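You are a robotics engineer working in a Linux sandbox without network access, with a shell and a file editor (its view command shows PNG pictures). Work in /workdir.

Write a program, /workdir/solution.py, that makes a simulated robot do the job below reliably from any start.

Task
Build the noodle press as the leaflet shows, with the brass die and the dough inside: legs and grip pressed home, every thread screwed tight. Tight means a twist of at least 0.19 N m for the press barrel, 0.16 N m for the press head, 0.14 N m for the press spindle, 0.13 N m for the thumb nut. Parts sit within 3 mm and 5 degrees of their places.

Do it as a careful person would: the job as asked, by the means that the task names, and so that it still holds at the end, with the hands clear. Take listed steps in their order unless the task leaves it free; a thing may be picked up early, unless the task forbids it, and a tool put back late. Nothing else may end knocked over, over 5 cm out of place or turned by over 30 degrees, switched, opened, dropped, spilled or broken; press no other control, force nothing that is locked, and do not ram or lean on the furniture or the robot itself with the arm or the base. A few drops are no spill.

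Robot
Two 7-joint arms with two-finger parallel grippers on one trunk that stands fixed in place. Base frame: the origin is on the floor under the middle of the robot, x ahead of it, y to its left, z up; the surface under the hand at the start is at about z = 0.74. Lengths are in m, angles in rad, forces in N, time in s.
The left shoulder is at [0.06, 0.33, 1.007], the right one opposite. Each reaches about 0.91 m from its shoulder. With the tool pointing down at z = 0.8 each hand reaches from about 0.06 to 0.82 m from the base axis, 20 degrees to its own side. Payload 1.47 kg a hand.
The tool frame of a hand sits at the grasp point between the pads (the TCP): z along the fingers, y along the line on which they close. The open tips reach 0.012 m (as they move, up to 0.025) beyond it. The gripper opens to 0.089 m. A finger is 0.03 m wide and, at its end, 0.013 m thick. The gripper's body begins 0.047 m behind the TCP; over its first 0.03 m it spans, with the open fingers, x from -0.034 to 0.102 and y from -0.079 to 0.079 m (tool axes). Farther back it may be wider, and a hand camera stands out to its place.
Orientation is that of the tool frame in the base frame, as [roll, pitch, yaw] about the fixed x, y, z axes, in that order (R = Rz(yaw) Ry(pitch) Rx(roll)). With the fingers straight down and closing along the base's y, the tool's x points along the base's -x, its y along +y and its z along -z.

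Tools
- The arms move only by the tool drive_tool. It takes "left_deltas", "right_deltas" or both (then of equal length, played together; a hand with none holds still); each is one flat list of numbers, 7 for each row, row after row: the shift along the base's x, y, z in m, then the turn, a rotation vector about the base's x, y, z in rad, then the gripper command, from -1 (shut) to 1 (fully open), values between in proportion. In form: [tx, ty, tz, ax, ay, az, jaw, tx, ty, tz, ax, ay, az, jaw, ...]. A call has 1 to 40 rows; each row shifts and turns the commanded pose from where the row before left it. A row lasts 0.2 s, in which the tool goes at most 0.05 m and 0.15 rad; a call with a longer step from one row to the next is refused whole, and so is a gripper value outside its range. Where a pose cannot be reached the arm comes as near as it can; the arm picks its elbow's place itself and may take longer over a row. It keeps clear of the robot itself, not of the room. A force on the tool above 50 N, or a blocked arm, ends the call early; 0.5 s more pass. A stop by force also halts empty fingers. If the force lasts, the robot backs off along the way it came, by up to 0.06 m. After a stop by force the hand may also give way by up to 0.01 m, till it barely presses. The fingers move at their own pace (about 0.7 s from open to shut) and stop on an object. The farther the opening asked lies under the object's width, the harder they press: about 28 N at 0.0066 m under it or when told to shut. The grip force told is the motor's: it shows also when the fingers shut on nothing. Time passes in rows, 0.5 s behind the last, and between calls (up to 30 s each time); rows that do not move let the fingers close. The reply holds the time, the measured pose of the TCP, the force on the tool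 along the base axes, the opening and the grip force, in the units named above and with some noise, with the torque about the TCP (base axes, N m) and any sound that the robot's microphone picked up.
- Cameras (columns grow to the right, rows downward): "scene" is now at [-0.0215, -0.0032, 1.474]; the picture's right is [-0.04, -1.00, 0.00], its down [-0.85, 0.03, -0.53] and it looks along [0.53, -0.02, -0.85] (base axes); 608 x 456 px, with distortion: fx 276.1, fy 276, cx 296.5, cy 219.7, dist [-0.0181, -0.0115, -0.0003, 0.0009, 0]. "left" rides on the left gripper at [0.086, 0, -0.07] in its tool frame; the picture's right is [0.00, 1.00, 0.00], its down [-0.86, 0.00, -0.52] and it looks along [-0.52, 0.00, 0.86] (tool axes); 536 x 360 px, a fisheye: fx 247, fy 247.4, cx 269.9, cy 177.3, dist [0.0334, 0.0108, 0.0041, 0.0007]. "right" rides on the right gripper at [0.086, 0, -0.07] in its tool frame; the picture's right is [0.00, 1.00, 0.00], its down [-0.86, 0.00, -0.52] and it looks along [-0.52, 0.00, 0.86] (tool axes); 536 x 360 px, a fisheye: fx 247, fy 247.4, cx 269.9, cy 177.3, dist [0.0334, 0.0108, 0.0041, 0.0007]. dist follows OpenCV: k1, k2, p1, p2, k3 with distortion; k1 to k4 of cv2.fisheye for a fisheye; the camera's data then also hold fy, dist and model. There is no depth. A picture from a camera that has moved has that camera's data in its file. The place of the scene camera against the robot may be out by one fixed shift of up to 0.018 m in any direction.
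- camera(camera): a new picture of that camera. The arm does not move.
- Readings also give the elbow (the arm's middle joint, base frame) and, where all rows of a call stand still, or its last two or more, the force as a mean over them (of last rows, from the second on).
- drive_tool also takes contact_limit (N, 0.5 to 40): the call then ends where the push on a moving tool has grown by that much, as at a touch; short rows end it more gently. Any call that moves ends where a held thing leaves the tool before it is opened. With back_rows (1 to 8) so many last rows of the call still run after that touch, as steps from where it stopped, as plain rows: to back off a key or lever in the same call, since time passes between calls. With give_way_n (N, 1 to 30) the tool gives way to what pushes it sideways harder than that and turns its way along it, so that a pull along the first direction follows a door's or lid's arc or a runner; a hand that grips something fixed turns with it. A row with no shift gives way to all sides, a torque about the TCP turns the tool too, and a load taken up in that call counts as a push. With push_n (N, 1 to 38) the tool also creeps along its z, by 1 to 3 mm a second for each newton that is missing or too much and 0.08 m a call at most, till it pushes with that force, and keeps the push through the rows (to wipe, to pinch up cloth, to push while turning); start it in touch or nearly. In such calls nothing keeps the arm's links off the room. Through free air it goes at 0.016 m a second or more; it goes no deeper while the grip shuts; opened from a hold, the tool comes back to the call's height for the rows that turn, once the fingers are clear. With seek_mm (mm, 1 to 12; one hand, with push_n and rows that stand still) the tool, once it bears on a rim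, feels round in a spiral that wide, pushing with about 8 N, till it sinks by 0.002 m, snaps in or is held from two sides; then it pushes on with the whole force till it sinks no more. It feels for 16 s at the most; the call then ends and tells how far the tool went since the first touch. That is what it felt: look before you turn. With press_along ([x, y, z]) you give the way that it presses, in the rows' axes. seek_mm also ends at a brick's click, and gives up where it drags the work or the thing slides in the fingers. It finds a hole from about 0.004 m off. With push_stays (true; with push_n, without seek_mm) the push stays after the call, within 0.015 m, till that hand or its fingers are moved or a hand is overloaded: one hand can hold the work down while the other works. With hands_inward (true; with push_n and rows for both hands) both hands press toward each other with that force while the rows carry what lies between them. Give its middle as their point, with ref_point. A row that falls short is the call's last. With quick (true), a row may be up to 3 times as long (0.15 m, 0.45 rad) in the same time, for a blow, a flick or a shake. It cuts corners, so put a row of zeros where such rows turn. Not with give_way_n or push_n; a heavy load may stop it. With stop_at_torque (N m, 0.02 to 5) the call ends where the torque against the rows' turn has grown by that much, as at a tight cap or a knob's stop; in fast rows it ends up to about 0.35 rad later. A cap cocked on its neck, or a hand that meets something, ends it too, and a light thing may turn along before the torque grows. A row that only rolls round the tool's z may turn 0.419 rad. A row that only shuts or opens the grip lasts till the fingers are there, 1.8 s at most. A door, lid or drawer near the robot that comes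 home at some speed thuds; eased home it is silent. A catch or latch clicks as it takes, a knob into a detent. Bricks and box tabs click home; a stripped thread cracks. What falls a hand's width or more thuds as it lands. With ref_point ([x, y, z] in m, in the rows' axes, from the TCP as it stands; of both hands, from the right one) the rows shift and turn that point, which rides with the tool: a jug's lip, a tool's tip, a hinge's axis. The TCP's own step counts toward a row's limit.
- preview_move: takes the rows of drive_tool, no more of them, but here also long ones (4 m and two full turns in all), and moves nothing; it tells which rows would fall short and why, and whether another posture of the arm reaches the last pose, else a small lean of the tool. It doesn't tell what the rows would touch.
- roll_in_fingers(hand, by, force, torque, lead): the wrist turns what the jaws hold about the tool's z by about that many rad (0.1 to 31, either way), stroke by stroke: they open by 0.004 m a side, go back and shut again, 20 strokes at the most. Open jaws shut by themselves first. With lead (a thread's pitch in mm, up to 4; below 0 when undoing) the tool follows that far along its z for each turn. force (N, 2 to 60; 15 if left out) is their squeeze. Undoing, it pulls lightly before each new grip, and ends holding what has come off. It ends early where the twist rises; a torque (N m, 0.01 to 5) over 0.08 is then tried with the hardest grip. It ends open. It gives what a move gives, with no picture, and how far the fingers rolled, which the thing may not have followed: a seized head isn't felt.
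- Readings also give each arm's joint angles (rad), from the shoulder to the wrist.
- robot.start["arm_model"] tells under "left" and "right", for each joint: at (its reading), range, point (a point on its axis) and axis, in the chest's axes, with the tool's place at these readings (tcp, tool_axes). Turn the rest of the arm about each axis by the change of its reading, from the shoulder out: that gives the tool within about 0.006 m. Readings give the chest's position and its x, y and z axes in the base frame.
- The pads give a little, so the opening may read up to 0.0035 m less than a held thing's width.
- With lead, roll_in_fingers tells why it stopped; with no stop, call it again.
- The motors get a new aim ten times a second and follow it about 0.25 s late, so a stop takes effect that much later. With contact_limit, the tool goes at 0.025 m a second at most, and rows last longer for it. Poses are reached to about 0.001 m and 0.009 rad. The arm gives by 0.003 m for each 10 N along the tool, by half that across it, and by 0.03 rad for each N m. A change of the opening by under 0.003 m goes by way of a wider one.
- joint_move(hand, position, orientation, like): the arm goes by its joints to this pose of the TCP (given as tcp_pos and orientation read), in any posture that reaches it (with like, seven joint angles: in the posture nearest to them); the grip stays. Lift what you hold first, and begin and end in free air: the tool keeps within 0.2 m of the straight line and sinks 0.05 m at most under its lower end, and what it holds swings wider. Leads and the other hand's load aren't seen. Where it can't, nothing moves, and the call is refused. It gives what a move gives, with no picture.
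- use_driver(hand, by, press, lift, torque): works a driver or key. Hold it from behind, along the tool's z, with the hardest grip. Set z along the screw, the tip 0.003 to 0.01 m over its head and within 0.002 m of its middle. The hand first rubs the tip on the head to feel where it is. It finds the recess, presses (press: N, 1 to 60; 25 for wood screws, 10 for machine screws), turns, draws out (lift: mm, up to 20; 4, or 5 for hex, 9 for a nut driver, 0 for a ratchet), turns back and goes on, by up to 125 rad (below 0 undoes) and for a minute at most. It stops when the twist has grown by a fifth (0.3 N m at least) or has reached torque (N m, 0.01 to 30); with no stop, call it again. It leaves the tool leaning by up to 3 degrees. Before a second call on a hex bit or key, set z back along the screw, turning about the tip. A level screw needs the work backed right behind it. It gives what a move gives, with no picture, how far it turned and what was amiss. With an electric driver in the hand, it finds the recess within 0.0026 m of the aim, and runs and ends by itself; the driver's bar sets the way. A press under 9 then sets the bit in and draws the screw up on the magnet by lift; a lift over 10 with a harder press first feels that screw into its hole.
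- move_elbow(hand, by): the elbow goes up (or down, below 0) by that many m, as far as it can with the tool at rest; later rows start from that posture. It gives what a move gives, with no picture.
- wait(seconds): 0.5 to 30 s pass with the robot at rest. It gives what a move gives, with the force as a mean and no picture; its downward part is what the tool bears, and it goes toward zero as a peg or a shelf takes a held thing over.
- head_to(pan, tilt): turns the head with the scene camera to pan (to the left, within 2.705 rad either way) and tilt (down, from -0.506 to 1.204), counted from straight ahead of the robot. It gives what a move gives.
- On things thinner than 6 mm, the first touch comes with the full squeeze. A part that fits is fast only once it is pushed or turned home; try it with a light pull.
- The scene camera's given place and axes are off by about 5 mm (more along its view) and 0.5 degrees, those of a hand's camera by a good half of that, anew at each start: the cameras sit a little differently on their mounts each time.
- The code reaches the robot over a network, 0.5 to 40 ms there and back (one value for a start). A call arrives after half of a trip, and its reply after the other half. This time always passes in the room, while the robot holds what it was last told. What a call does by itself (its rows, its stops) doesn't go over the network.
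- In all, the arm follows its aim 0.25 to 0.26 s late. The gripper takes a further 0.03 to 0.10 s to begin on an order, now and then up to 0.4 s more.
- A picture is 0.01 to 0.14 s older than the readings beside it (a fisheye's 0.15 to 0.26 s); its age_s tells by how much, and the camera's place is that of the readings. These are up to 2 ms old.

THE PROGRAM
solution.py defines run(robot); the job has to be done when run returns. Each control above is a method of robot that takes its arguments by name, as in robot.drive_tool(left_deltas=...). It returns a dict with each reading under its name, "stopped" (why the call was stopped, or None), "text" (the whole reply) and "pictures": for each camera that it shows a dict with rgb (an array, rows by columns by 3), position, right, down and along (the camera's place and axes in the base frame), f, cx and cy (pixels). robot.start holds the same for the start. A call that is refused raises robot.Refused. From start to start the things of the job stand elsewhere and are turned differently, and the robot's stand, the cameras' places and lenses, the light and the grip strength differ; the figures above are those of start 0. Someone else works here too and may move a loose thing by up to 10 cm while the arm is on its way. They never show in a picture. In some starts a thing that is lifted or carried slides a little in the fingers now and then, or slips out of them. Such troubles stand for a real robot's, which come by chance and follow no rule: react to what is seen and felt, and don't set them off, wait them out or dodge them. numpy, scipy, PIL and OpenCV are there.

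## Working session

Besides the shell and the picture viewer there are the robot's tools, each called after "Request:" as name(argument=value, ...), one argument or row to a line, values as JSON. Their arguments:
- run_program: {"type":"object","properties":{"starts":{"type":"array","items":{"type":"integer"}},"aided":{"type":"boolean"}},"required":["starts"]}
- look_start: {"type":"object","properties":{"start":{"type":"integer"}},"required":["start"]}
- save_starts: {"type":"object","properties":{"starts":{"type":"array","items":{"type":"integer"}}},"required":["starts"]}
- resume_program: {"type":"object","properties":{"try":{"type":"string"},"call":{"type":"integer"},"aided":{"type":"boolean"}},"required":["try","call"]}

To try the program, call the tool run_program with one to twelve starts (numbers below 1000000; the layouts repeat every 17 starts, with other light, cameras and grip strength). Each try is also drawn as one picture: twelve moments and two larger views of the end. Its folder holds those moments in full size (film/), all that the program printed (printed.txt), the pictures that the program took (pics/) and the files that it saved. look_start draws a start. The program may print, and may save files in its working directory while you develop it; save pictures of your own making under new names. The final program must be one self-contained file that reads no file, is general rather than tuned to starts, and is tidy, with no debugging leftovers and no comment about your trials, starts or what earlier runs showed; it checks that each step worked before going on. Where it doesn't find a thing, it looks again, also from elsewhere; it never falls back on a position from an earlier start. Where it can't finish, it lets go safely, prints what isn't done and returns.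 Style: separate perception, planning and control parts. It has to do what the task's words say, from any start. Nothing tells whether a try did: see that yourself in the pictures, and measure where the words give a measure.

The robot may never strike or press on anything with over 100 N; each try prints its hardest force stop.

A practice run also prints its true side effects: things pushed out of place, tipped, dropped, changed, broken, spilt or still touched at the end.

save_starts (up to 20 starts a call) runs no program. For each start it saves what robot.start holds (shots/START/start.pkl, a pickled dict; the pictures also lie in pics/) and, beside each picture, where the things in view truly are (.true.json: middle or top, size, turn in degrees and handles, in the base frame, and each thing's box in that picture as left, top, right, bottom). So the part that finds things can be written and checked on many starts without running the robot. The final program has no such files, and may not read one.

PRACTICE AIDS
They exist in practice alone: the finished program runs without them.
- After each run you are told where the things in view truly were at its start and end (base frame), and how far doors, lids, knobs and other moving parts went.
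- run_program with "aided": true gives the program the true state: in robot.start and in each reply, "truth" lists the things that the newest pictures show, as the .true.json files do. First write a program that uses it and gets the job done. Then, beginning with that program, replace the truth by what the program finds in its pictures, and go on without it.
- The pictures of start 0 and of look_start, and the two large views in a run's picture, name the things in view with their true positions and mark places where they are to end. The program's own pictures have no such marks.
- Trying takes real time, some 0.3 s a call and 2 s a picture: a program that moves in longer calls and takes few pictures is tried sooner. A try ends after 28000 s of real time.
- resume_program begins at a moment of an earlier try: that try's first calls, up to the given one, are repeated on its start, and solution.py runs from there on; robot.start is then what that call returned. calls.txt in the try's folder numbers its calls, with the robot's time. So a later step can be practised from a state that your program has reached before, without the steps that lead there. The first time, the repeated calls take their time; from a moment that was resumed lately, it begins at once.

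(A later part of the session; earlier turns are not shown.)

```bash
cd /workdir; cat src/20_vision.py
```

```text
# ======================================================================================
# PERCEPTION
# ======================================================================================

def tip_reach(opening):
    """How far the fingertips reach beyond the TCP at this opening."""
    return float(np.interp(opening, [0, 0.012, 0.025, 0.04, 0.055, 0.07, 0.089],
                           [0.0252, 0.0253, 0.0251, 0.0241, 0.0222, 0.0187, 0.0122]))


def finger_boxes(opening):
    """Boxes (low corner, high corner) of the fingers and the gripper's body, in the tool frame."""
    tip, inner = tip_reach(opening), opening / 2
    one_side = [((-0.0155, inner, tip - 0.046), (0.0155, inner + 0.0075, tip)),
                ((-0.009, inner, tip - 0.046), (0.009, inner + 0.013, tip - 0.008)),
                ((-0.015, inner + 0.001, -0.06), (0.015, inner + 0.036, tip - 0.044))]
    boxes = [(np.array(low), np.array(high)) for low, high in one_side]
    boxes += [(np.array([low[0], -high[1], low[2]]), np.array([high[0], -low[1], high[2]])) for low, high in boxes]
    return boxes + [(np.array([-0.034, -0.058, -0.16]), np.array([0.036, 0.058, -0.045]))]


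class Mount:
    """What is learnt about a hand camera."""

    def __init__(self):
        self.fix = Pose()       # the correction of its given pose, in its own axes
        self.green = None       # the board's colour as it shows it

    def balance(self, views):
        colours = np.vstack([view.colours()[::3, ::3].reshape(-1, 3) for view in views])
        colours = colours[(colours[:, 0] < -0.04) & (np.abs(colours[:, 1] + 0.17) < 0.2) & (colours[:, 2] > 3)]
        self.green = np.median(colours, 0)
        for _ in range(4):
            self.green = np.median(colours[(np.abs(colours - self.green) < [0.08, 0.08, 0.5]).all(1)], 0)


def lookalikes(colour):
    return next((group for group in LOOKALIKES if colour in group), {colour})


class View:
    """One picture of a hand camera."""

    def __init__(self, picture, tool, opening, mount):
        self.rgb, self.tool, self.opening, self.mount = picture["rgb"], tool, opening, mount
        axes = np.array([picture["right"], picture["down"], picture["along"]]).T
        self.given = Pose(picture["position"], Rotation.from_matrix(axes).as_matrix())
        self.focal = np.array([picture["f"], picture["fy"]])
        self.centre = np.array([picture["cx"], picture["cy"]])
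        self.dist = np.array(picture["dist"])
        self.size = np.array(self.rgb.shape[1::-1])
        # Brightness and two colour differences, on a scale on which shade counts little.
        red, green, blue = np.moveaxis(np.sqrt(self.rgb.astype(np.float32) + 6), 2, 0)
        self.tone = np.dstack([0.3 * red + 0.55 * green + 0.15 * blue,
                               cv2.GaussianBlur(0.9 * (red - green), None, 0.6),
                               cv2.GaussianBlur(0.6 * ((red + green) / 2 - blue), None, 0.6)])
        self._likelihoods = self._open = None

    @property
    def camera(self):
        return self.given @ self.mount.fix

    def _bend(self, angle):
        square = angle * angle
        k = self.dist
        return 1 + square * (k[0] + square * (k[1] + square * (k[2] + square * k[3])))

    def project(self, points):
        local = self.camera.local(points)
        off = np.hypot(local[..., 0], local[..., 1]) + 1e-12
        angle = np.minimum(np.arctan2(off, local[..., 2]), 1.5)
        return local[..., :2] * (angle * self._bend(angle) / off)[..., None] * self.focal + self.centre

    def rays(self, pixels):
        flat = (np.asarray(pixels, float) - self.centre) / self.focal
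        bent = np.linalg.norm(flat, axis=-1, keepdims=True) + 1e-12
        angle = bent
        for _ in range(8):
            angle = bent / self._bend(angle)
        return np.concatenate([flat / bent * np.sin(angle), np.cos(angle)], -1) @ self.camera.R.T

    def on_level(self, pixels, height):
        """Where the rays of these pixels meet the level at that height."""
        rays, eye = self.rays(pixels), self.camera.p
        return eye + rays * ((height - eye[2]) / np.minimum(rays[..., 2:], -1e-3))

    def sees(self, points, border=4):
        """Which points lie in the picture and are not behind the hand."""
        pixels = self.project(points)
        seen = ((pixels > border) & (pixels < self.size - 1 - border)).all(-1)
        seen &= np.linalg.norm((pixels - self.centre) / self.focal, axis=-1) < 1.08
        eye = self.tool.local(self.camera.p)
        ways = self.tool.local(points) - eye
        ways[np.abs(ways) < 1e-9] = 1e-9
        for low, high in finger_boxes(self.opening):
            a, b = (low - 0.0007 - eye) / ways, (high + 0.0007 - eye) / ways
            enter, leave = np.minimum(a, b).max(-1), np.maximum(a, b).min(-1)
            seen &= ~((enter < leave) & (enter < 1) & (leave > 0))
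        return seen

    def open_pixels(self):
        """1 where the picture shows the room, 0 where it shows the hand or the lens's rim."""
        if self._open is None:
            pixels = np.stack(np.meshgrid(*[np.arange(1.5, size, 4) for size in self.size]), -1)
            seen = self.sees(self.camera.p + self.rays(pixels), 0).astype(np.float32)
            self._open = cv2.resize(cv2.erode(seen, np.ones((3, 3))), tuple(self.size), interpolation=cv2.INTER_NEAREST)
        return self._open

    def colours(self):
        logs = np.log(cv2.GaussianBlur(self.rgb.astype(np.float32), None, 0.5) + 8)
        return np.dstack([logs[..., 0] - logs[..., 1], logs[..., 2] - logs[..., 1], logs.mean(2)])

    def chance(self, colour):
        """For each pixel, the chance that it shows this material rather than one that looks different."""
        if self._likelihoods is None:
            planes = np.moveaxis(self.colours() - self.mount.green, 2, 0).astype(np.float32)
            self._likelihoods = {
                name: sum(row[0] / math.prod(row[4:]) * np.exp(-0.5 * sum(
                    ((plane - mean) / spread) ** 2 for plane, mean, spread in zip(planes, row[1:4], row[4:])))
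                    for row in rows) for name, rows in COLOURS.items()}
        own = self._likelihoods[colour]
        rivals = sum(value for name, value in self._likelihoods.items() if name not in lookalikes(colour))
        return own / (own + rivals + 1e-3)

    @staticmethod
    def sample(image, pixels, border=cv2.BORDER_REPLICATE):
        pixels = pixels.astype(np.float32)
        return cv2.remap(image, pixels[..., 0], pixels[..., 1], cv2.INTER_LINEAR, borderMode=border)


class Body:
    """A part at a pose."""

    def __init__(self, shape, pose, covers=()):
        self.shape, self.pose = shape, pose
        self.covers = list(covers)      # other bodies that may hide some of it
        self.support = 0.0              # how well the pictures' edges bear the pose out, 0 to 1
        self.shown = 0.0                # how much of its outline they showed
        self.sure = False               # whether the way it lies is beyond doubt
        self.threaded = False           # whether its thread has been turned in

    @property
    def middle(self):
        return self.pose.apply(self.shape.middle)

    @property
    def top(self):
        return self.pose.apply([0, 0, self.shape.height])

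    def points(self):
        return self.pose.apply(self.shape.surface())

    def visible(self, view, local):
        """Which of these points of the part the view shows."""
        points = self.pose.apply(local)
        seen = view.sees(points)
        eye = view.camera.p
        for body in [self] + self.covers:
            if seen.any():
                seen[seen] = ~body.shape.hides(body.pose.local(points[seen]), body.pose.local(eye))
        return seen

    def outline(self, view, coarse=1):
        """The points, tangents and weights of the edges that the view shows, in the part's frame."""
        points, tangents, weights, flanks = self.shape.samples(coarse)
        eye = self.pose.local(view.camera.p)
        x, y, radius, height, slope = flanks.T
        cos = (radius + slope * (eye[2] - height)) / (np.hypot(eye[0] - x, eye[1] - y) + 1e-9)
        grazed = np.abs(cos) < 0.98
        x, y, radius, height, slope, cos = (column[grazed] for column in (x, y, radius, height, slope, cos))
        for side in (-1, 1):
            angle = np.arctan2(eye[1] - y, eye[0] - x) + side * np.arccos(cos)
            out = np.c_[np.cos(angle), np.sin(angle)]
            points = np.vstack([points, np.c_[x + radius * out[:, 0], y + radius * out[:, 1], height]])
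            tangents = np.vstack([tangents, unit(np.c_[slope[:, None] * out, np.ones(len(x))])])
            weights = np.r_[weights, np.ones(len(x))]
        seen = self.visible(view, points)
        return points[seen], tangents[seen], weights[seen]


EDGE_LEVEL = 0.16       # a step in tone per pixel that counts as half an edge


def edge_strength(step):
    return step ** 2 / (step ** 2 + EDGE_LEVEL ** 2)


class Match:
    """The picture's edges next to a body's outline."""

    def __init__(self, view, body, outline, reach):
        local, tangents, weights = outline
        self.points = body.pose.apply(local)
        pixels = view.project(self.points)
        step = 1e-4
        slopes = (view.project(self.points[:, None] + step * np.eye(3)) - pixels[:, None]) / step
        along = np.einsum("nk,nkp->np", tangents @ body.pose.R.T, slopes)
        length = np.linalg.norm(along, axis=1) * body.shape.spacing
        along = unit(along)
        normals = np.c_[-along[:, 1], along[:, 0]]
        self.slopes = np.einsum("nkp,np->nk", slopes, normals)     # pixels across the edge for a shift in space
        self.weights = weights * np.minimum(length, 3.0) / 3.0

        offsets = np.arange(-2.5 * reach - 1.5, 2.5 * reach + 1.6, 0.5)
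        across = pixels[:, None] + offsets[:, None] * normals[:, None]
        tone = sum(view.sample(view.tone, across + side * along[:, None]) for side in (-1, 0, 1)) / 3
        steps = np.linalg.norm(tone[:, 3:] - tone[:, :-3], axis=2) / 1.5
        before, here, after = steps[:, :-2], steps[:, 1:-1], steps[:, 2:]
        peaks = (here >= before) & (here > after)
        where = offsets[1:-4] + 1.25 + 0.25 * (before - after) / np.minimum(before - 2 * here + after, -1e-6) * peaks
        strength = peaks * edge_strength(here)
        odds = strength * (0.5 + np.sqrt(here)) * np.exp(-0.5 * (where / reach) ** 2)
        total = odds.sum(1)
        self.offsets = (odds * where).sum(1) / (total + 1e-9)
        self.trust = total / (total + 0.35)
        self.agreement = (strength * np.exp(-0.5 * (where / 0.8) ** 2)).max(1)


def stiffness(shift, spin, axes=np.eye(3)):
    """The weight matrix that ties a pose to its guess, from the spreads expected along and about these axes."""
    basis = np.kron(np.eye(2), axes)
    return basis @ np.diag(1 / np.r_[shift, spin] ** 2) @ basis.T


STANDING = stiffness([0.02, 0.02, 1e-5], [1e-4, 1e-4, 0.3])
TURNING = stiffness([0.0004, 0.0004, 0.0005], [1e-4, 1e-4, 0.5])
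FREE = stiffness([0.01, 0.01, 0.005], [0.3, 0.3, 0.3])
MOUNT_TIE = stiffness([0.004] * 3, [0.006] * 3)


def refine(jobs, reaches=(4, 3, 2, 1.5, 1, 1, 0.8), mounts=(), coarse=1):
    """Fits poses, and camera mounts if given, to the pictures' edges, which are sought so many pixels far.

    A job is (bodies, views, tie): the bodies move as one, and the tie holds the first near the pose it came with.
    """
    guesses = [(bodies[0].middle, bodies[0].pose.R) for bodies, _, _ in jobs]
    size = 6 * (len(jobs) + len(mounts))
    outlines = {}
    for round_, reach in enumerate(reaches):
        matrix, pull = np.zeros((size, size)), np.zeros(size)
        for i, ((bodies, views, tie), (guessed, R)) in enumerate(zip(jobs, guesses)):
            own, middle = np.arange(6 * i, 6 * i + 6), bodies[0].middle
            matrix[np.ix_(own, own)] += tie
            pull[own] += tie @ np.r_[guessed - middle, rotvec(R @ bodies[0].pose.R.T)]
            for body in bodies:
                agreed = body.shown = 0.0
                for view in views:
                    if round_ % 3 == 0:
                        outlines[body, view] = body.outline(view, coarse)
                    if len(outlines[body, view][0]) < 4:
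                        continue
                    match = Match(view, body, outlines[body, view], reach)
                    agreed += match.weights @ match.agreement
                    body.shown += match.weights.sum()
                    rows, columns = np.c_[match.slopes, np.cross(match.points - middle, match.slopes)], own
                    if view.mount in mounts:
                        camera, j = view.camera, len(jobs) + mounts.index(view.mount)
                        rows = np.c_[rows, -match.slopes @ camera.R,
                                     -np.cross(match.points - camera.p, match.slopes) @ camera.R]
                        columns = np.r_[own, np.arange(6 * j, 6 * j + 6)]
                    weights = match.weights * match.trust / max(0.6, reach / 2) ** 2
                    matrix[np.ix_(columns, columns)] += rows.T @ (rows * weights[:, None])
                    pull[columns] += rows.T @ (weights * match.offsets)
                body.support = agreed / (body.shown + 3.0)
        for j, mount in enumerate(mounts, len(jobs)):
            matrix[6 * j:6 * j + 6, 6 * j:6 * j + 6] += MOUNT_TIE
            pull[6 * j:6 * j + 6] -= MOUNT_TIE @ np.r_[mount.fix.p, rotvec(mount.fix.R)]
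        steps = np.linalg.solve(matrix, pull).reshape(-1, 6)
        for (bodies, _, _), step in zip(jobs, steps):
            middle, axis = bodies[0].middle, bodies[0].pose.axis
            if not bodies[0].shape.period:
                step[3:] -= axis * (step[3:] @ axis)
            for body in bodies:
                body.pose = body.pose.turned(turn(step[3:]), middle).shifted(step[:3])
        for mount, step in zip(mounts, steps[len(jobs):]):
            mount.fix = mount.fix @ Pose(step[:3], turn(step[3:]))


def best_fit(body, poses, views, tie, reaches=(2, 1.5, 1, 0.8), coarse=1):
    """Fits the body from each of these poses; gives the fit that the edges bear out best."""
    tries = [Body(body.shape, pose, body.covers) for pose in poses]
    for attempt in tries:
        refine([([attempt], views, tie)], reaches, coarse=coarse)
    return max(tries, key=lambda attempt: attempt.support)


def spun(pose, period, count):
    """So many poses, turned about the part's axis by even shares of a period."""
    return [pose @ Pose(R=yaw_turn(period * i / count)) for i in range(count)]
```

```bash
cd /workdir; cat src/30_table.py src/32_search.py src/34_world.py
```

```text
TABLE = 0.74


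def level_grid(low, high, cell, height):
    """Points on a level; rows run along x and columns along y."""
    x, y = np.meshgrid(np.arange(low[0], high[0], cell), np.arange(low[1], high[1], cell), indexing="ij")
    return np.dstack([x, y, np.full(x.shape, height)])


def colour_map(views, colours, points):
    """How much of the views that show these points show one of these colours there."""
    total = weight = 0.0
    for view in views:
        pixels = view.project(points)
        steep = unit(view.camera.p - points)[..., 2] ** 2
        seen = view.sample(view.open_pixels(), pixels, cv2.BORDER_CONSTANT) * steep
        total = total + seen * sum(view.sample(view.chance(colour), pixels) for colour in colours)
        weight = weight + seen
    return total / (weight + 0.1)


def fit_slab(shape, views, points, mask, foot):
    """The body of a long box whose top face is the largest patch of the mask."""
    labels, count = ndimage.label(ndimage.binary_opening(mask, iterations=2))
    if not count:
        return None
    patch = points[labels == 1 + np.bincount(labels.ravel())[1:].argmax()][:, :2]
    centre, sides, degrees = cv2.minAreaRect((patch / MM).astype(np.float32))
    if abs(max(sides) * MM / (2 * shape.high[1]) - 1) > 0.25:
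        return None
    yaw = wrap(math.radians(degrees + 90 * (sides[0] > sides[1])), math.pi)
    body = Body(shape, Pose([centre[0] * MM, centre[1] * MM, foot], yaw_turn(yaw)))
    refine([([body], views, STANDING)], reaches=(4, 4, 3, 3, 2, 1.5, 1))
    return body


def find_board(views):
    points = level_grid((0.1, -0.75), (0.95, 0.8), 0.004, TABLE + BOARD.height)
    return fit_slab(BOARD, views, points, colour_map(views, ("green", "leaf"), points) > 0.4, TABLE)


def find_rack(views, board):
    points = board.pose.apply(level_grid(BOARD.low, BOARD.high, 0.003, BOARD.height + RACK.height))
    mask = ndimage.binary_closing(colour_map(views, ("brown", "table"), points) > 0.55, iterations=3)
    return fit_slab(RACK, views, points, mask, board.top[2])


def find_clutter(views, board):
    """Points on the outer faces of what stands round the board: the leaflet behind it and the tray beside it."""
    cell, faces = 0.008, []
    local = level_grid((-0.3, -0.6), (0.5, 0.7), cell, 0.0)
    points = board.pose.apply(local)
    behind = (local[..., 0] > BOARD.high[0]) & (local[..., 1] > BOARD.low[1] - 0.02)
    for colours, where, height, slope in ((("white",), behind, 0.28, 2.7), (("blue",), local[..., 0] < 1, 0.08, 8.0)):
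        mask = ndimage.binary_closing((colour_map(views, colours, points) > 0.5) & where, iterations=3)
        mask = ndimage.binary_opening(ndimage.binary_fill_holes(mask), iterations=3)
        tops = np.minimum(ndimage.distance_transform_edt(mask) * cell * slope, height)
        lows = ndimage.minimum_filter(tops, 3)
        faces += [points[mask] + (lows + share * (tops - lows))[mask][:, None] * UP for share in (0.1, 0.4, 0.7, 1.0)]
    return np.vstack(faces)



def orientations(shape, tilts, step=0.35):
    """The orientations at these tilts that look different from one another."""
    spins = np.arange(0, shape.period - 0.01, step * 0.75) if shape.period > 2 else [0.0]
    for tilt in tilts:
        count = max(1, round(2 * math.pi * math.sin(tilt) / step))
        for bearing in np.arange(count) * 2 * math.pi / count:
            for spin in spins:
                yield yaw_turn(bearing) @ turn([0, tilt, 0]) @ yaw_turn(spin)


def depth_picture(view, body):
    """How far from the camera the body is at each pixel; infinite beside it."""
    points = body.points()
    pixels = np.round(view.project(points)).astype(int)
    distances = np.linalg.norm(points - view.camera.p, axis=1)
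    inside = ((pixels >= 0) & (pixels < view.size)).all(1)
    depth = np.full(view.size[::-1], np.inf, np.float32)
    if inside.any():
        np.minimum.at(depth, (pixels[inside, 1], pixels[inside, 0]), distances[inside])
        gaps = math.ceil(1.2 * body.shape.spacing * view.focal[0] / distances[inside].min())
        depth = cv2.dilate(cv2.erode(depth, np.ones((2 * gaps + 3,) * 2)), np.ones((2 * gaps + 1,) * 2))
    return depth


def gap_between(body, other):
    if np.linalg.norm(other.middle - body.middle) > 0.25:
        return 1.0
    return cKDTree(other.points()).query(body.points())[0].min() - other.shape.spacing / 2


class Patch:
    """What one view shows round a spot, on a square grid across the line of sight."""

    def __init__(self, view, evidence, depth, shape, spot, reach):
        self.shape, self.spot, self.cell = shape, spot, max(1.25 * shape.spacing, 2 * MM)
        self.distance = np.linalg.norm(spot - view.camera.p)
        self.axes = swing(UP, (spot - view.camera.p) / self.distance)
        self.half = math.ceil(1.1 * np.linalg.norm(shape.surface() - shape.middle, axis=1).max() / self.cell) + 3
        self.reach = math.ceil(reach / self.cell)
        line = np.arange(-self.half - self.reach, self.half + self.reach + 1) * self.cell
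        pixels = view.project(spot + line[:, None, None] * self.axes[:, 0] + line[:, None] * self.axes[:, 1])
        in_front = cv2.remap(depth, pixels.astype(np.float32), None, cv2.INTER_NEAREST) < self.distance - 0.01
        self.evidence = view.sample(evidence, pixels, cv2.BORDER_CONSTANT) * ~in_front
        self.shown = float(np.mean(self.evidence != 0))

    def template(self, R):
        """Positive over the part's silhouette and negative in a band round it."""
        local = (self.shape.coloured() - self.shape.middle) @ (R.T @ self.axes)
        cells = np.round(local[:, :2] / (self.cell * (1 + local[:, 2:] / self.distance))).astype(int) + self.half
        inside = np.zeros((2 * self.half + 1,) * 2, np.uint8)
        inside[tuple(np.clip(cells, 0, 2 * self.half).T)] = 1
        inside = cv2.morphologyEx(inside, cv2.MORPH_CLOSE, np.ones((3, 3)))
        band = cv2.dilate(inside, np.ones((5, 5))) - inside
        return (inside / inside.sum() - band / max(1, band.sum())).astype(np.float32)

    def contrast(self, R, middles):
        """How well the part's colour fills its silhouette and stops at it, with its middle at these places."""
        scores = cv2.matchTemplate(self.evidence, self.template(R), cv2.TM_CCORR)
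        local = (middles - self.spot).astype(np.float32) @ self.axes.astype(np.float32)
        cells = local[..., 1::-1] / (self.cell * (1 + local[..., 2:] / self.distance)) + self.reach
        return View.sample(scores, cells, cv2.BORDER_CONSTANT)


class Search:
    """Looks for parts in some views, in what the bodies known so far leave unexplained."""

    CELL = 0.005
    LEVELS = np.arange(0.008, 0.11, 0.01)

    def __init__(self, views, board, clutter, known, near=None):
        self.views, self.board, self.clutter, self.near, self.known = views, board, clutter, near, []
        self.depths = [np.full(view.size[::-1], np.inf, np.float32) for view in views]
        self.taken = [{} for _ in views]
        self._evidence, self._votes = {}, {}
        for body in known:
            self.explain(body)

    def ground(self):
        """A grid on the table round the board, or round the place that the search is near."""
        low, high = np.array([-0.235, -0.5]), np.array([0.33, 0.5])
        if self.near is not None:
            centre = np.clip(self.board.pose.local(self.near)[:2], low, high)
            low, high = np.maximum(low, centre - 0.16), np.minimum(high, centre + 0.16)
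        return self.board.pose.apply(level_grid(low, high, self.CELL, 0.0))

    def free(self):
        return cKDTree(self.clutter[:, :2]).query(self.ground[..., :2])[0] > 0.008

    def sight_lines(self):
        """For each view, the pixels and the distances of the levels over the grid."""
        points = (self.ground + self.LEVELS[:, None, None, None] * UP).reshape(-1, *self.ground.shape[1:])
        return [(view.project(points).astype(np.float32),
                 np.linalg.norm(points - view.camera.p, axis=-1).astype(np.float32)) for view in self.views]

    def explain(self, body):
        self.known.append(body)
        for view, depth, taken in zip(self.views, self.depths, self.taken):
            own = depth_picture(view, body)
            np.minimum(depth, own, out=depth)
            for colour in lookalikes(body.shape.colour):
                taken[colour] = np.isfinite(own) | taken.get(colour, False)
        self._evidence, self._votes = {}, {}

    def evidence(self, colour):
        """For each view, from -0.5 to 0.5 how each pixel speaks for the colour; 0 where it tells nothing."""
        if colour not in self._evidence:
            self._evidence[colour] = [
                ((view.chance(colour) - 0.5) * view.open_pixels() * np.logical_not(taken.get(colour, False)))
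                .astype(np.float32) for view, taken in zip(self.views, self.taken)]
        return self._evidence[colour]

    def spots(self, shape, count):
        """Places over which most views agree on the part's colour, in a blob of about its size."""
        if shape.colour not in self._votes:
            total = weight = 0.0
            for evidence, depth, (pixels, distance) in zip(self.evidence(shape.colour), self.depths, self.sight_lines):
                said = View.sample(evidence, pixels, cv2.BORDER_CONSTANT)
                counts = (said != 0) & (cv2.remap(depth, pixels, None, cv2.INTER_NEAREST) > distance - 0.01)
                counts = counts * (0.3 / np.maximum(distance, 0.2)) ** 2
                total, weight = total + counts * (said + 0.5), weight + counts
            self._votes[shape.colour] = (total / (weight + 0.3)).reshape(len(self.LEVELS), *self.free.shape) ** 2
        plan = self._votes[shape.colour][self.LEVELS < shape.height + 0.035].max(0) * self.free
        blur = 0.22 * (shape.high - shape.low)[:2].min() / self.CELL + 0.4
        blobs = ndimage.gaussian_filter(plan, blur) - 0.7 * ndimage.gaussian_filter(plan, 2 * blur)
        peaks = np.argwhere((blobs == ndimage.maximum_filter(blobs, 5)) & (blobs > 0.03))
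        return [self.ground[i, j] for i, j in sorted(peaks, key=lambda peak: -blobs[tuple(peak)])[:count]]

    def nearest_views(self, point, count=6):
        """The numbers of the nearest views that show a point."""
        numbers = [i for i, view in enumerate(self.views) if view.sees(point[None])[0]]
        return sorted(numbers, key=lambda i: np.linalg.norm(self.views[i].camera.p - point))[:count]

    def patches(self, shape, spot, reach):
        return [Patch(self.views[i], self.evidence(shape.colour)[i], self.depths[i], shape, spot, reach)
                for i in self.nearest_views(spot)]

    def floors(self, places, margin):
        """The lowest and the highest floor within the margin of these places."""
        low, high = np.full((2, len(places)), TABLE)
        for body in [self.board] + self.known:
            local = body.pose.local(places)
            if body.shape is BASE:
                beyond, levels = np.hypot(local[:, 0], local[:, 1]) - BASE.high[0], (0.008, 0.008)
            elif body.shape in (BOARD, RACK):
                beyond = (np.abs(local[:, :2]) - body.shape.high[:2]).max(1)
                levels = (RACK_HOLES if body.shape is RACK else BOARD.height, body.shape.height)
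            else:
                continue
            low[beyond < -margin], high[beyond < margin] = body.pose.p[2] + np.array(levels)
        return np.array([low, high])

    def guess(self, shape, spot, span, turns, steps=()):
        """Score and body of the pose near a spot, resting on one of the floors, whose silhouettes fit best.

        The best of the given orientations is then varied by those steps.
        """
        patches = self.patches(shape, spot, span + 0.015)
        if not patches:
            return 0.0, None
        places = spot * [1, 1, 0] + level_grid((-span, -span), (span, span), patches[0].cell, 0.0).reshape(-1, 3)
        places = places + self.floors(places, 0.025 if steps else 0.004)[..., None] * UP

        def best_place(R):
            middles = places - ((shape.surface() - shape.middle) @ R[2]).min() * UP
            scores = sum(patch.contrast(R, middles) for patch in patches) / (len(patches) + 0.1)
            index = np.unravel_index(scores.argmax(), scores.shape)
            return scores[index], Pose(middles[index] - R @ shape.middle, R)

        score, pose = max(map(best_place, turns), key=lambda pair: pair[0])
        for step in steps if score > 0.15 else ():
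            axes = [[math.cos(a), math.sin(a), 0] for a in THIRDS] + [UP] * (shape.period > 2)
            tries = [best_place(turn(sign * step * np.array(axis)) @ pose.R) for axis in axes for sign in (-1, 1)]
            score, pose = max(tries + [(score, pose)], key=lambda pair: pair[0])
        return score, Body(shape, pose)

    def rate(self, body):
        """How well colour and edges together bear a body out, 0 to 1."""
        patches = self.patches(body.shape, body.middle, body.shape.spacing)
        contrast = sum(patch.contrast(body.pose.R, body.middle[None, None])[0, 0] for patch in patches)
        return (contrast / (sum(patch.shown for patch in patches) + 0.1) + body.support) / 2

    def sharpen(self, body, tie):
        """Fits a body to the edges; gives its rating and itself."""
        body.covers = [other for other in self.known if np.linalg.norm(other.middle - body.middle) < 0.16]
        views = [self.views[i] for i in self.nearest_views(body.middle)]
        refine([([body], views, tie)], reaches=(2.5, 2, 1.5, 1.5, 1, 0.8), coarse=2)
        return self.rate(body), body

    def propped(self, body):
        """Whether the board's edge or another thing could hold the body at a slant."""
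        points = body.points()
        beyond = (np.abs(self.board.pose.local(points)[:, :2]) - BOARD.high[:2]).max(1)
        return beyond.min() < 0 < beyond.max() or any(gap_between(body, other) < 0.004 for other in self.known)

    def settle(self, body):
        """The body upright, unless the pictures clearly show it otherwise."""
        shape = body.shape
        span = 0.006 + 0.15 * (shape.high - shape.low).max()
        _, upright = self.guess(shape, body.middle, span, [swing(body.pose.axis, UP) @ body.pose.R])
        options = [self.sharpen(upright or body, STANDING)]
        if shape is BASE:       # its sockets show only by their edges, not in its silhouette
            views = [self.views[i] for i in self.nearest_views(body.middle, 4)]
            sockets = Body(SOCKETS, options[0][1].pose)
            sockets = best_fit(sockets, spun(sockets.pose, BASE.period, 30), views, TURNING, (2.5, 2, 1.5, 1))
            return self.sharpen(Body(BASE, sockets.pose), STANDING)[1]
        if body.pose.tilt > 1.2 or self.propped(body):
            _, varied = self.guess(shape, body.middle, span, [body.pose.R], (0.25, 0.15, 0.1))
            reversed_ = Body(shape, body.pose.turned(turn(math.pi * unit(np.cross(UP, body.pose.axis))), body.middle))
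            for option in [body, varied or body] + [reversed_] * (body.pose.tilt > 1.2):
                rating, option = self.sharpen(Body(shape, option.pose), FREE)
                options += [(rating - 0.025, option)] * (option.pose.tilt > 0.1)
        return max(options, key=lambda pair: pair[0])[1]

    def clashes(self, body):
        points = body.points()
        return any(other.shape is not RACK and np.linalg.norm(other.middle - body.middle) < 0.15 and
                   cKDTree(other.points()).query(points, distance_upper_bound=0.003)[0].clip(0, 1).mean() < 0.7
                   for other in self.known)

    def candidates(self, shape, tilts, count):
        span = 0.008 + 0.2 * (shape.high - shape.low)[:2].max() + 0.35 * shape.height * math.sin(max(tilts))
        height = 0.01 + shape.middle[2] * math.cos(np.mean(tilts))
        turns, steps = list(orientations(shape, tilts)), (0.2, 0.12) * (max(tilts) > 0)
        guesses = [self.guess(shape, spot + height * UP, span, turns, steps) for spot in self.spots(shape, count)]
        guesses.sort(key=lambda pair: -pair[0])
        return [self.sharpen(body, FREE if steps else STANDING)
                for score, body in guesses[:2 + LOOSE_PARTS.count(shape)] if score > 0.15]

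    def find(self, shapes):
        """Bodies for as many of these shapes as can be told; the surest are settled first."""
        missing, found = list(shapes), []
        for tilts, needed in (((0.0,), 0.6), ((0.0, 0.35), 0.58), ((0.0, 0.4, 0.8, 1.2, math.pi / 2), 0.45)):
            candidates = [pair for shape in dict.fromkeys(missing)
                          for pair in self.candidates(shape, tilts, 3 + sum(
                              other.colour in lookalikes(shape.colour) for other in missing))]
            for _, body in sorted(candidates, key=lambda pair: -pair[0]):
                if body.shape in missing and not self.clashes(body) and self.rate(body) > needed:
                    body = self.settle(body)
                    body.rating = self.rate(body)
                    body.sure = body.pose.tilt < 0.02 and body.rating > 0.56
                    missing.remove(body.shape)
                    found.append(body)
                    self.explain(body)
        return found

IN_PLACE = stiffness([0.0007, 0.0007, 0.004], [0.04, 0.04, 0.1])
ON_PARENT = stiffness([0.0007, 0.0007, 1e-5], [1e-4, 1e-4, 0.05])
PROPPED = stiffness([0.005, 0.005, 1e-4], [0.02, 0.02, 0.02])
LOOSELY_FITTED = (DISH, DIE, DOUGH, PISTON, CRANK, GRIP)      # these do not tell where the press stands
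CRANK_DROOP = 0.17      # until the nut is on, the crank hangs askew on its square


class Trouble(Exception):
    """Something did not go as planned."""


class World:
    """What is known of the table and the things on it."""

    def __init__(self, views):
        """Reads a survey of the table; things that stand upright also calibrate the cameras."""
        mounts = list(dict.fromkeys(view.mount for view in views))
        for mount in mounts:
            mount.balance([view for view in views if view.mount is mount])
        self.board = find_board(views)
        self.rack = self.board and find_rack(views, self.board)
        if not self.rack:
            raise Trouble("the board with its rack is not to be seen")
        self.clutter = find_clutter(views, self.board)
        self.press, self.loose = [], []
        self.press = self.search(views).find([BASE])
        if not self.press:
            raise Trouble("the base is not to be seen")
        self.press[0].pose = Pose([*self.press[0].pose.p[:2], self.board.top[2]], yaw_turn(self.press[0].pose.yaw))
        self.calibrate(views, mounts, (3, 3, 2, 1.5, 1, 1))
        self.loose = self.search(views).find(self.missing())
        self.calibrate(views, mounts, (1.5, 1, 0.8))

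    @property
    def bodies(self):
        return [self.rack] + self.press + self.loose

    def fitted(self, shape):
        return next(body for body in self.press if body.shape is shape)

    def loose_parts(self, shape):
        return [body for body in self.loose if body.shape is shape]

    def missing(self):
        shapes = list(LOOSE_PARTS)
        for body in self.press + self.loose:
            shapes.remove(body.shape)
        return shapes

    def on_board(self, points, margin=0.0):
        return (np.abs(self.board.pose.local(points)[..., :2]) < BOARD.high[:2] - margin).all(-1)

    def search(self, views, without=(), near=None):
        return Search(views, self.board, self.clutter, [body for body in self.bodies if body not in without], near)

    def cover(self, bodies, extra=()):
        """Tells these bodies what may hide them."""
        for body in bodies:
            body.covers = [other for other in self.bodies + list(extra)
                           if other is not body and np.linalg.norm(other.middle - body.middle) < 0.25]

    def calibrate(self, views, mounts, reaches):
        standing = [body for body in self.bodies if body.pose.tilt < 0.02]
        self.cover(standing)
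        refine([([body], views, STANDING) for body in [self.board] + standing], reaches, mounts)

    def confirm(self, body, views):
        """Whether a loose part still lies where it was; its pose is measured anew."""
        seen = Body(body.shape, body.pose)
        rating, _ = self.search(views, [body]).sharpen(seen, STANDING if body.pose.tilt < 0.02 else PROPPED)
        there = rating > 0.5 and np.linalg.norm(seen.middle - body.middle) < 0.006
        if there:
            body.pose = seen.pose
        body.rating = rating
        return there

    def revise(self, views):
        """After a new survey: finds the press, and the loose parts that are no longer where they were."""
        if not self.locate_press(views):
            self.find_press(views)
        self.loose = [body for body in self.loose if body.sure and self.confirm(body, views)]
        self.loose += self.search(views).find(self.missing())

    def find_near(self, shape, views, place):
        """Looks for a part in close views of a place, and for those of its neighbours that have gone from theirs."""
        gone = [body for body in self.loose
                if np.linalg.norm(body.middle - place) < 0.1 and not (body.sure and self.confirm(body, views))]
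        found = self.search(views, gone, place).find([shape] + [body.shape for body in gone])
        shapes = [body.shape for body in found]
        for body in gone:
            body.sure = False
            if body.shape in shapes:
                shapes.remove(body.shape)
                self.loose.remove(body)
        for body in found:
            body.sure = np.linalg.norm(body.middle - place) < 0.1
        self.loose += found
        return shape in shapes

    def locate_press(self, views, held=()):
        """Measures where the press stands; false, with nothing changed, if it is not about where it was."""
        frame = [body for body in self.press if body.shape not in LOOSELY_FITTED]
        copies = [Body(body.shape, body.pose) for body in frame]
        self.cover(frame, held)
        for copy, body in zip(copies, frame):
            copy.covers = body.covers
        refine([(copies, views, STANDING)], (2.5, 2, 1.5, 1, 1, 0.8))
        self.press_support = sum(copy.support * copy.shown for copy in copies) / sum(copy.shown + 1 for copy in copies)
        there = self.press_support > 0.3 and np.linalg.norm(copies[0].pose.p - frame[0].pose.p) < 0.005
        if there:
            self.move_press(copies[0].pose)
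        return there

    def move_press(self, pose):
        change = pose @ self.press[0].pose.inverse()
        for body in self.press:
            body.pose = change @ body.pose

    def find_press(self, views):
        """Looks for the base anew; of its three like turns, takes the one at which the parts on it show."""
        old = self.press[0].pose
        found = self.search(views, self.press + self.loose).find([BASE])
        if not found:
            raise Trouble("the base is not to be seen")
        yaw = old.yaw + wrap(found[0].pose.yaw - old.yaw, BASE.period)
        options = []
        for third in THIRDS:
            self.move_press(Pose([*found[0].pose.p[:2], old.p[2]], yaw_turn(yaw + third)))
            self.locate_press(views)
            self.cover(self.press)
            refine([(self.press, views, STANDING)], (0.8,))
            options.append((sum(body.support for body in self.press) + 0.2 * (third == 0), self.press[0].pose))
        self.move_press(max(options, key=lambda option: option[0])[1])

    def seat_of(self, step, views=(), held=()):
        """The pose at which a step's part is to end, measured on its parent in these views."""
        parent = Body(step.parent, self.fitted(step.parent).pose)
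        if views:
            self.cover([self.fitted(step.parent)], held)
            parent.covers = self.fitted(step.parent).covers
            refine([([parent], views, ON_PARENT)], (1.5, 1, 0.8))
        return parent.pose @ step.seat

    def measure_turn(self, body, views, offsets):
        """Measures how a part of the press is turned about its axis, starting from these offsets."""
        self.cover([body])
        tries = [Body(body.shape, body.pose @ Pose(R=yaw_turn(offset)), body.covers) for offset in offsets]
        for attempt in tries:
            refine([([attempt], views, TURNING)], (2, 1.5, 1, 0.8))
        body.pose = Pose(body.pose.p, yaw_turn(max(tries, key=lambda attempt: attempt.support).pose.yaw))

    def measure_fitted(self, body, step, views):
        """The part as the views show it at or over its seat."""
        self.cover([body])
        start = body.pose @ Pose(R=turn([0, CRANK_DROOP * (body.shape is CRANK), 0]))
        heights = np.arange(0, min(step.entry, 0.02) + 0.003, 0.005)
        tries = [Body(body.shape, start.raised(height), body.covers) for height in heights]
        for attempt in tries:
            refine([([attempt], views, IN_PLACE)], (2, 1.5, 1, 1, 0.8))
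        tries[0].support += 0.04
        return max(tries, key=lambda attempt: attempt.support)


def measure_held(body, view, firm=True):
    """Measures how a part sits in the fingers, which leave it free only in the plane of their pads."""
    tool = view.tool
    tie = stiffness([0.002, 0.0005, 0.001], [0.01 if firm else 0.06, 0.04, 0.01 if firm else 0.06], tool.R)

    def fit(across, along, angle):
        pose = body.pose.turned(turn(angle * tool.R[:, 1]), tool.apply([0, 0, 0.015]))
        attempt = Body(body.shape, pose.shifted(tool.R @ [across, 0, along]))
        refine([([attempt], [view], tie)], (4, 3, 2, 1.5, 1, 0.8))
        return attempt

    best = fit(0, 0, 0)
    if best.support < 0.5:
        slid = max((fit(across, along, angle) for across in (-0.004, 0, 0.004) for along in (0, 0.005, 0.01)
                    for angle in (-0.2, 0, 0.2)), key=lambda attempt: attempt.support)
        best = slid if slid.support > best.support + 0.08 else best
    body.pose, body.support = best.pose, best.support
```

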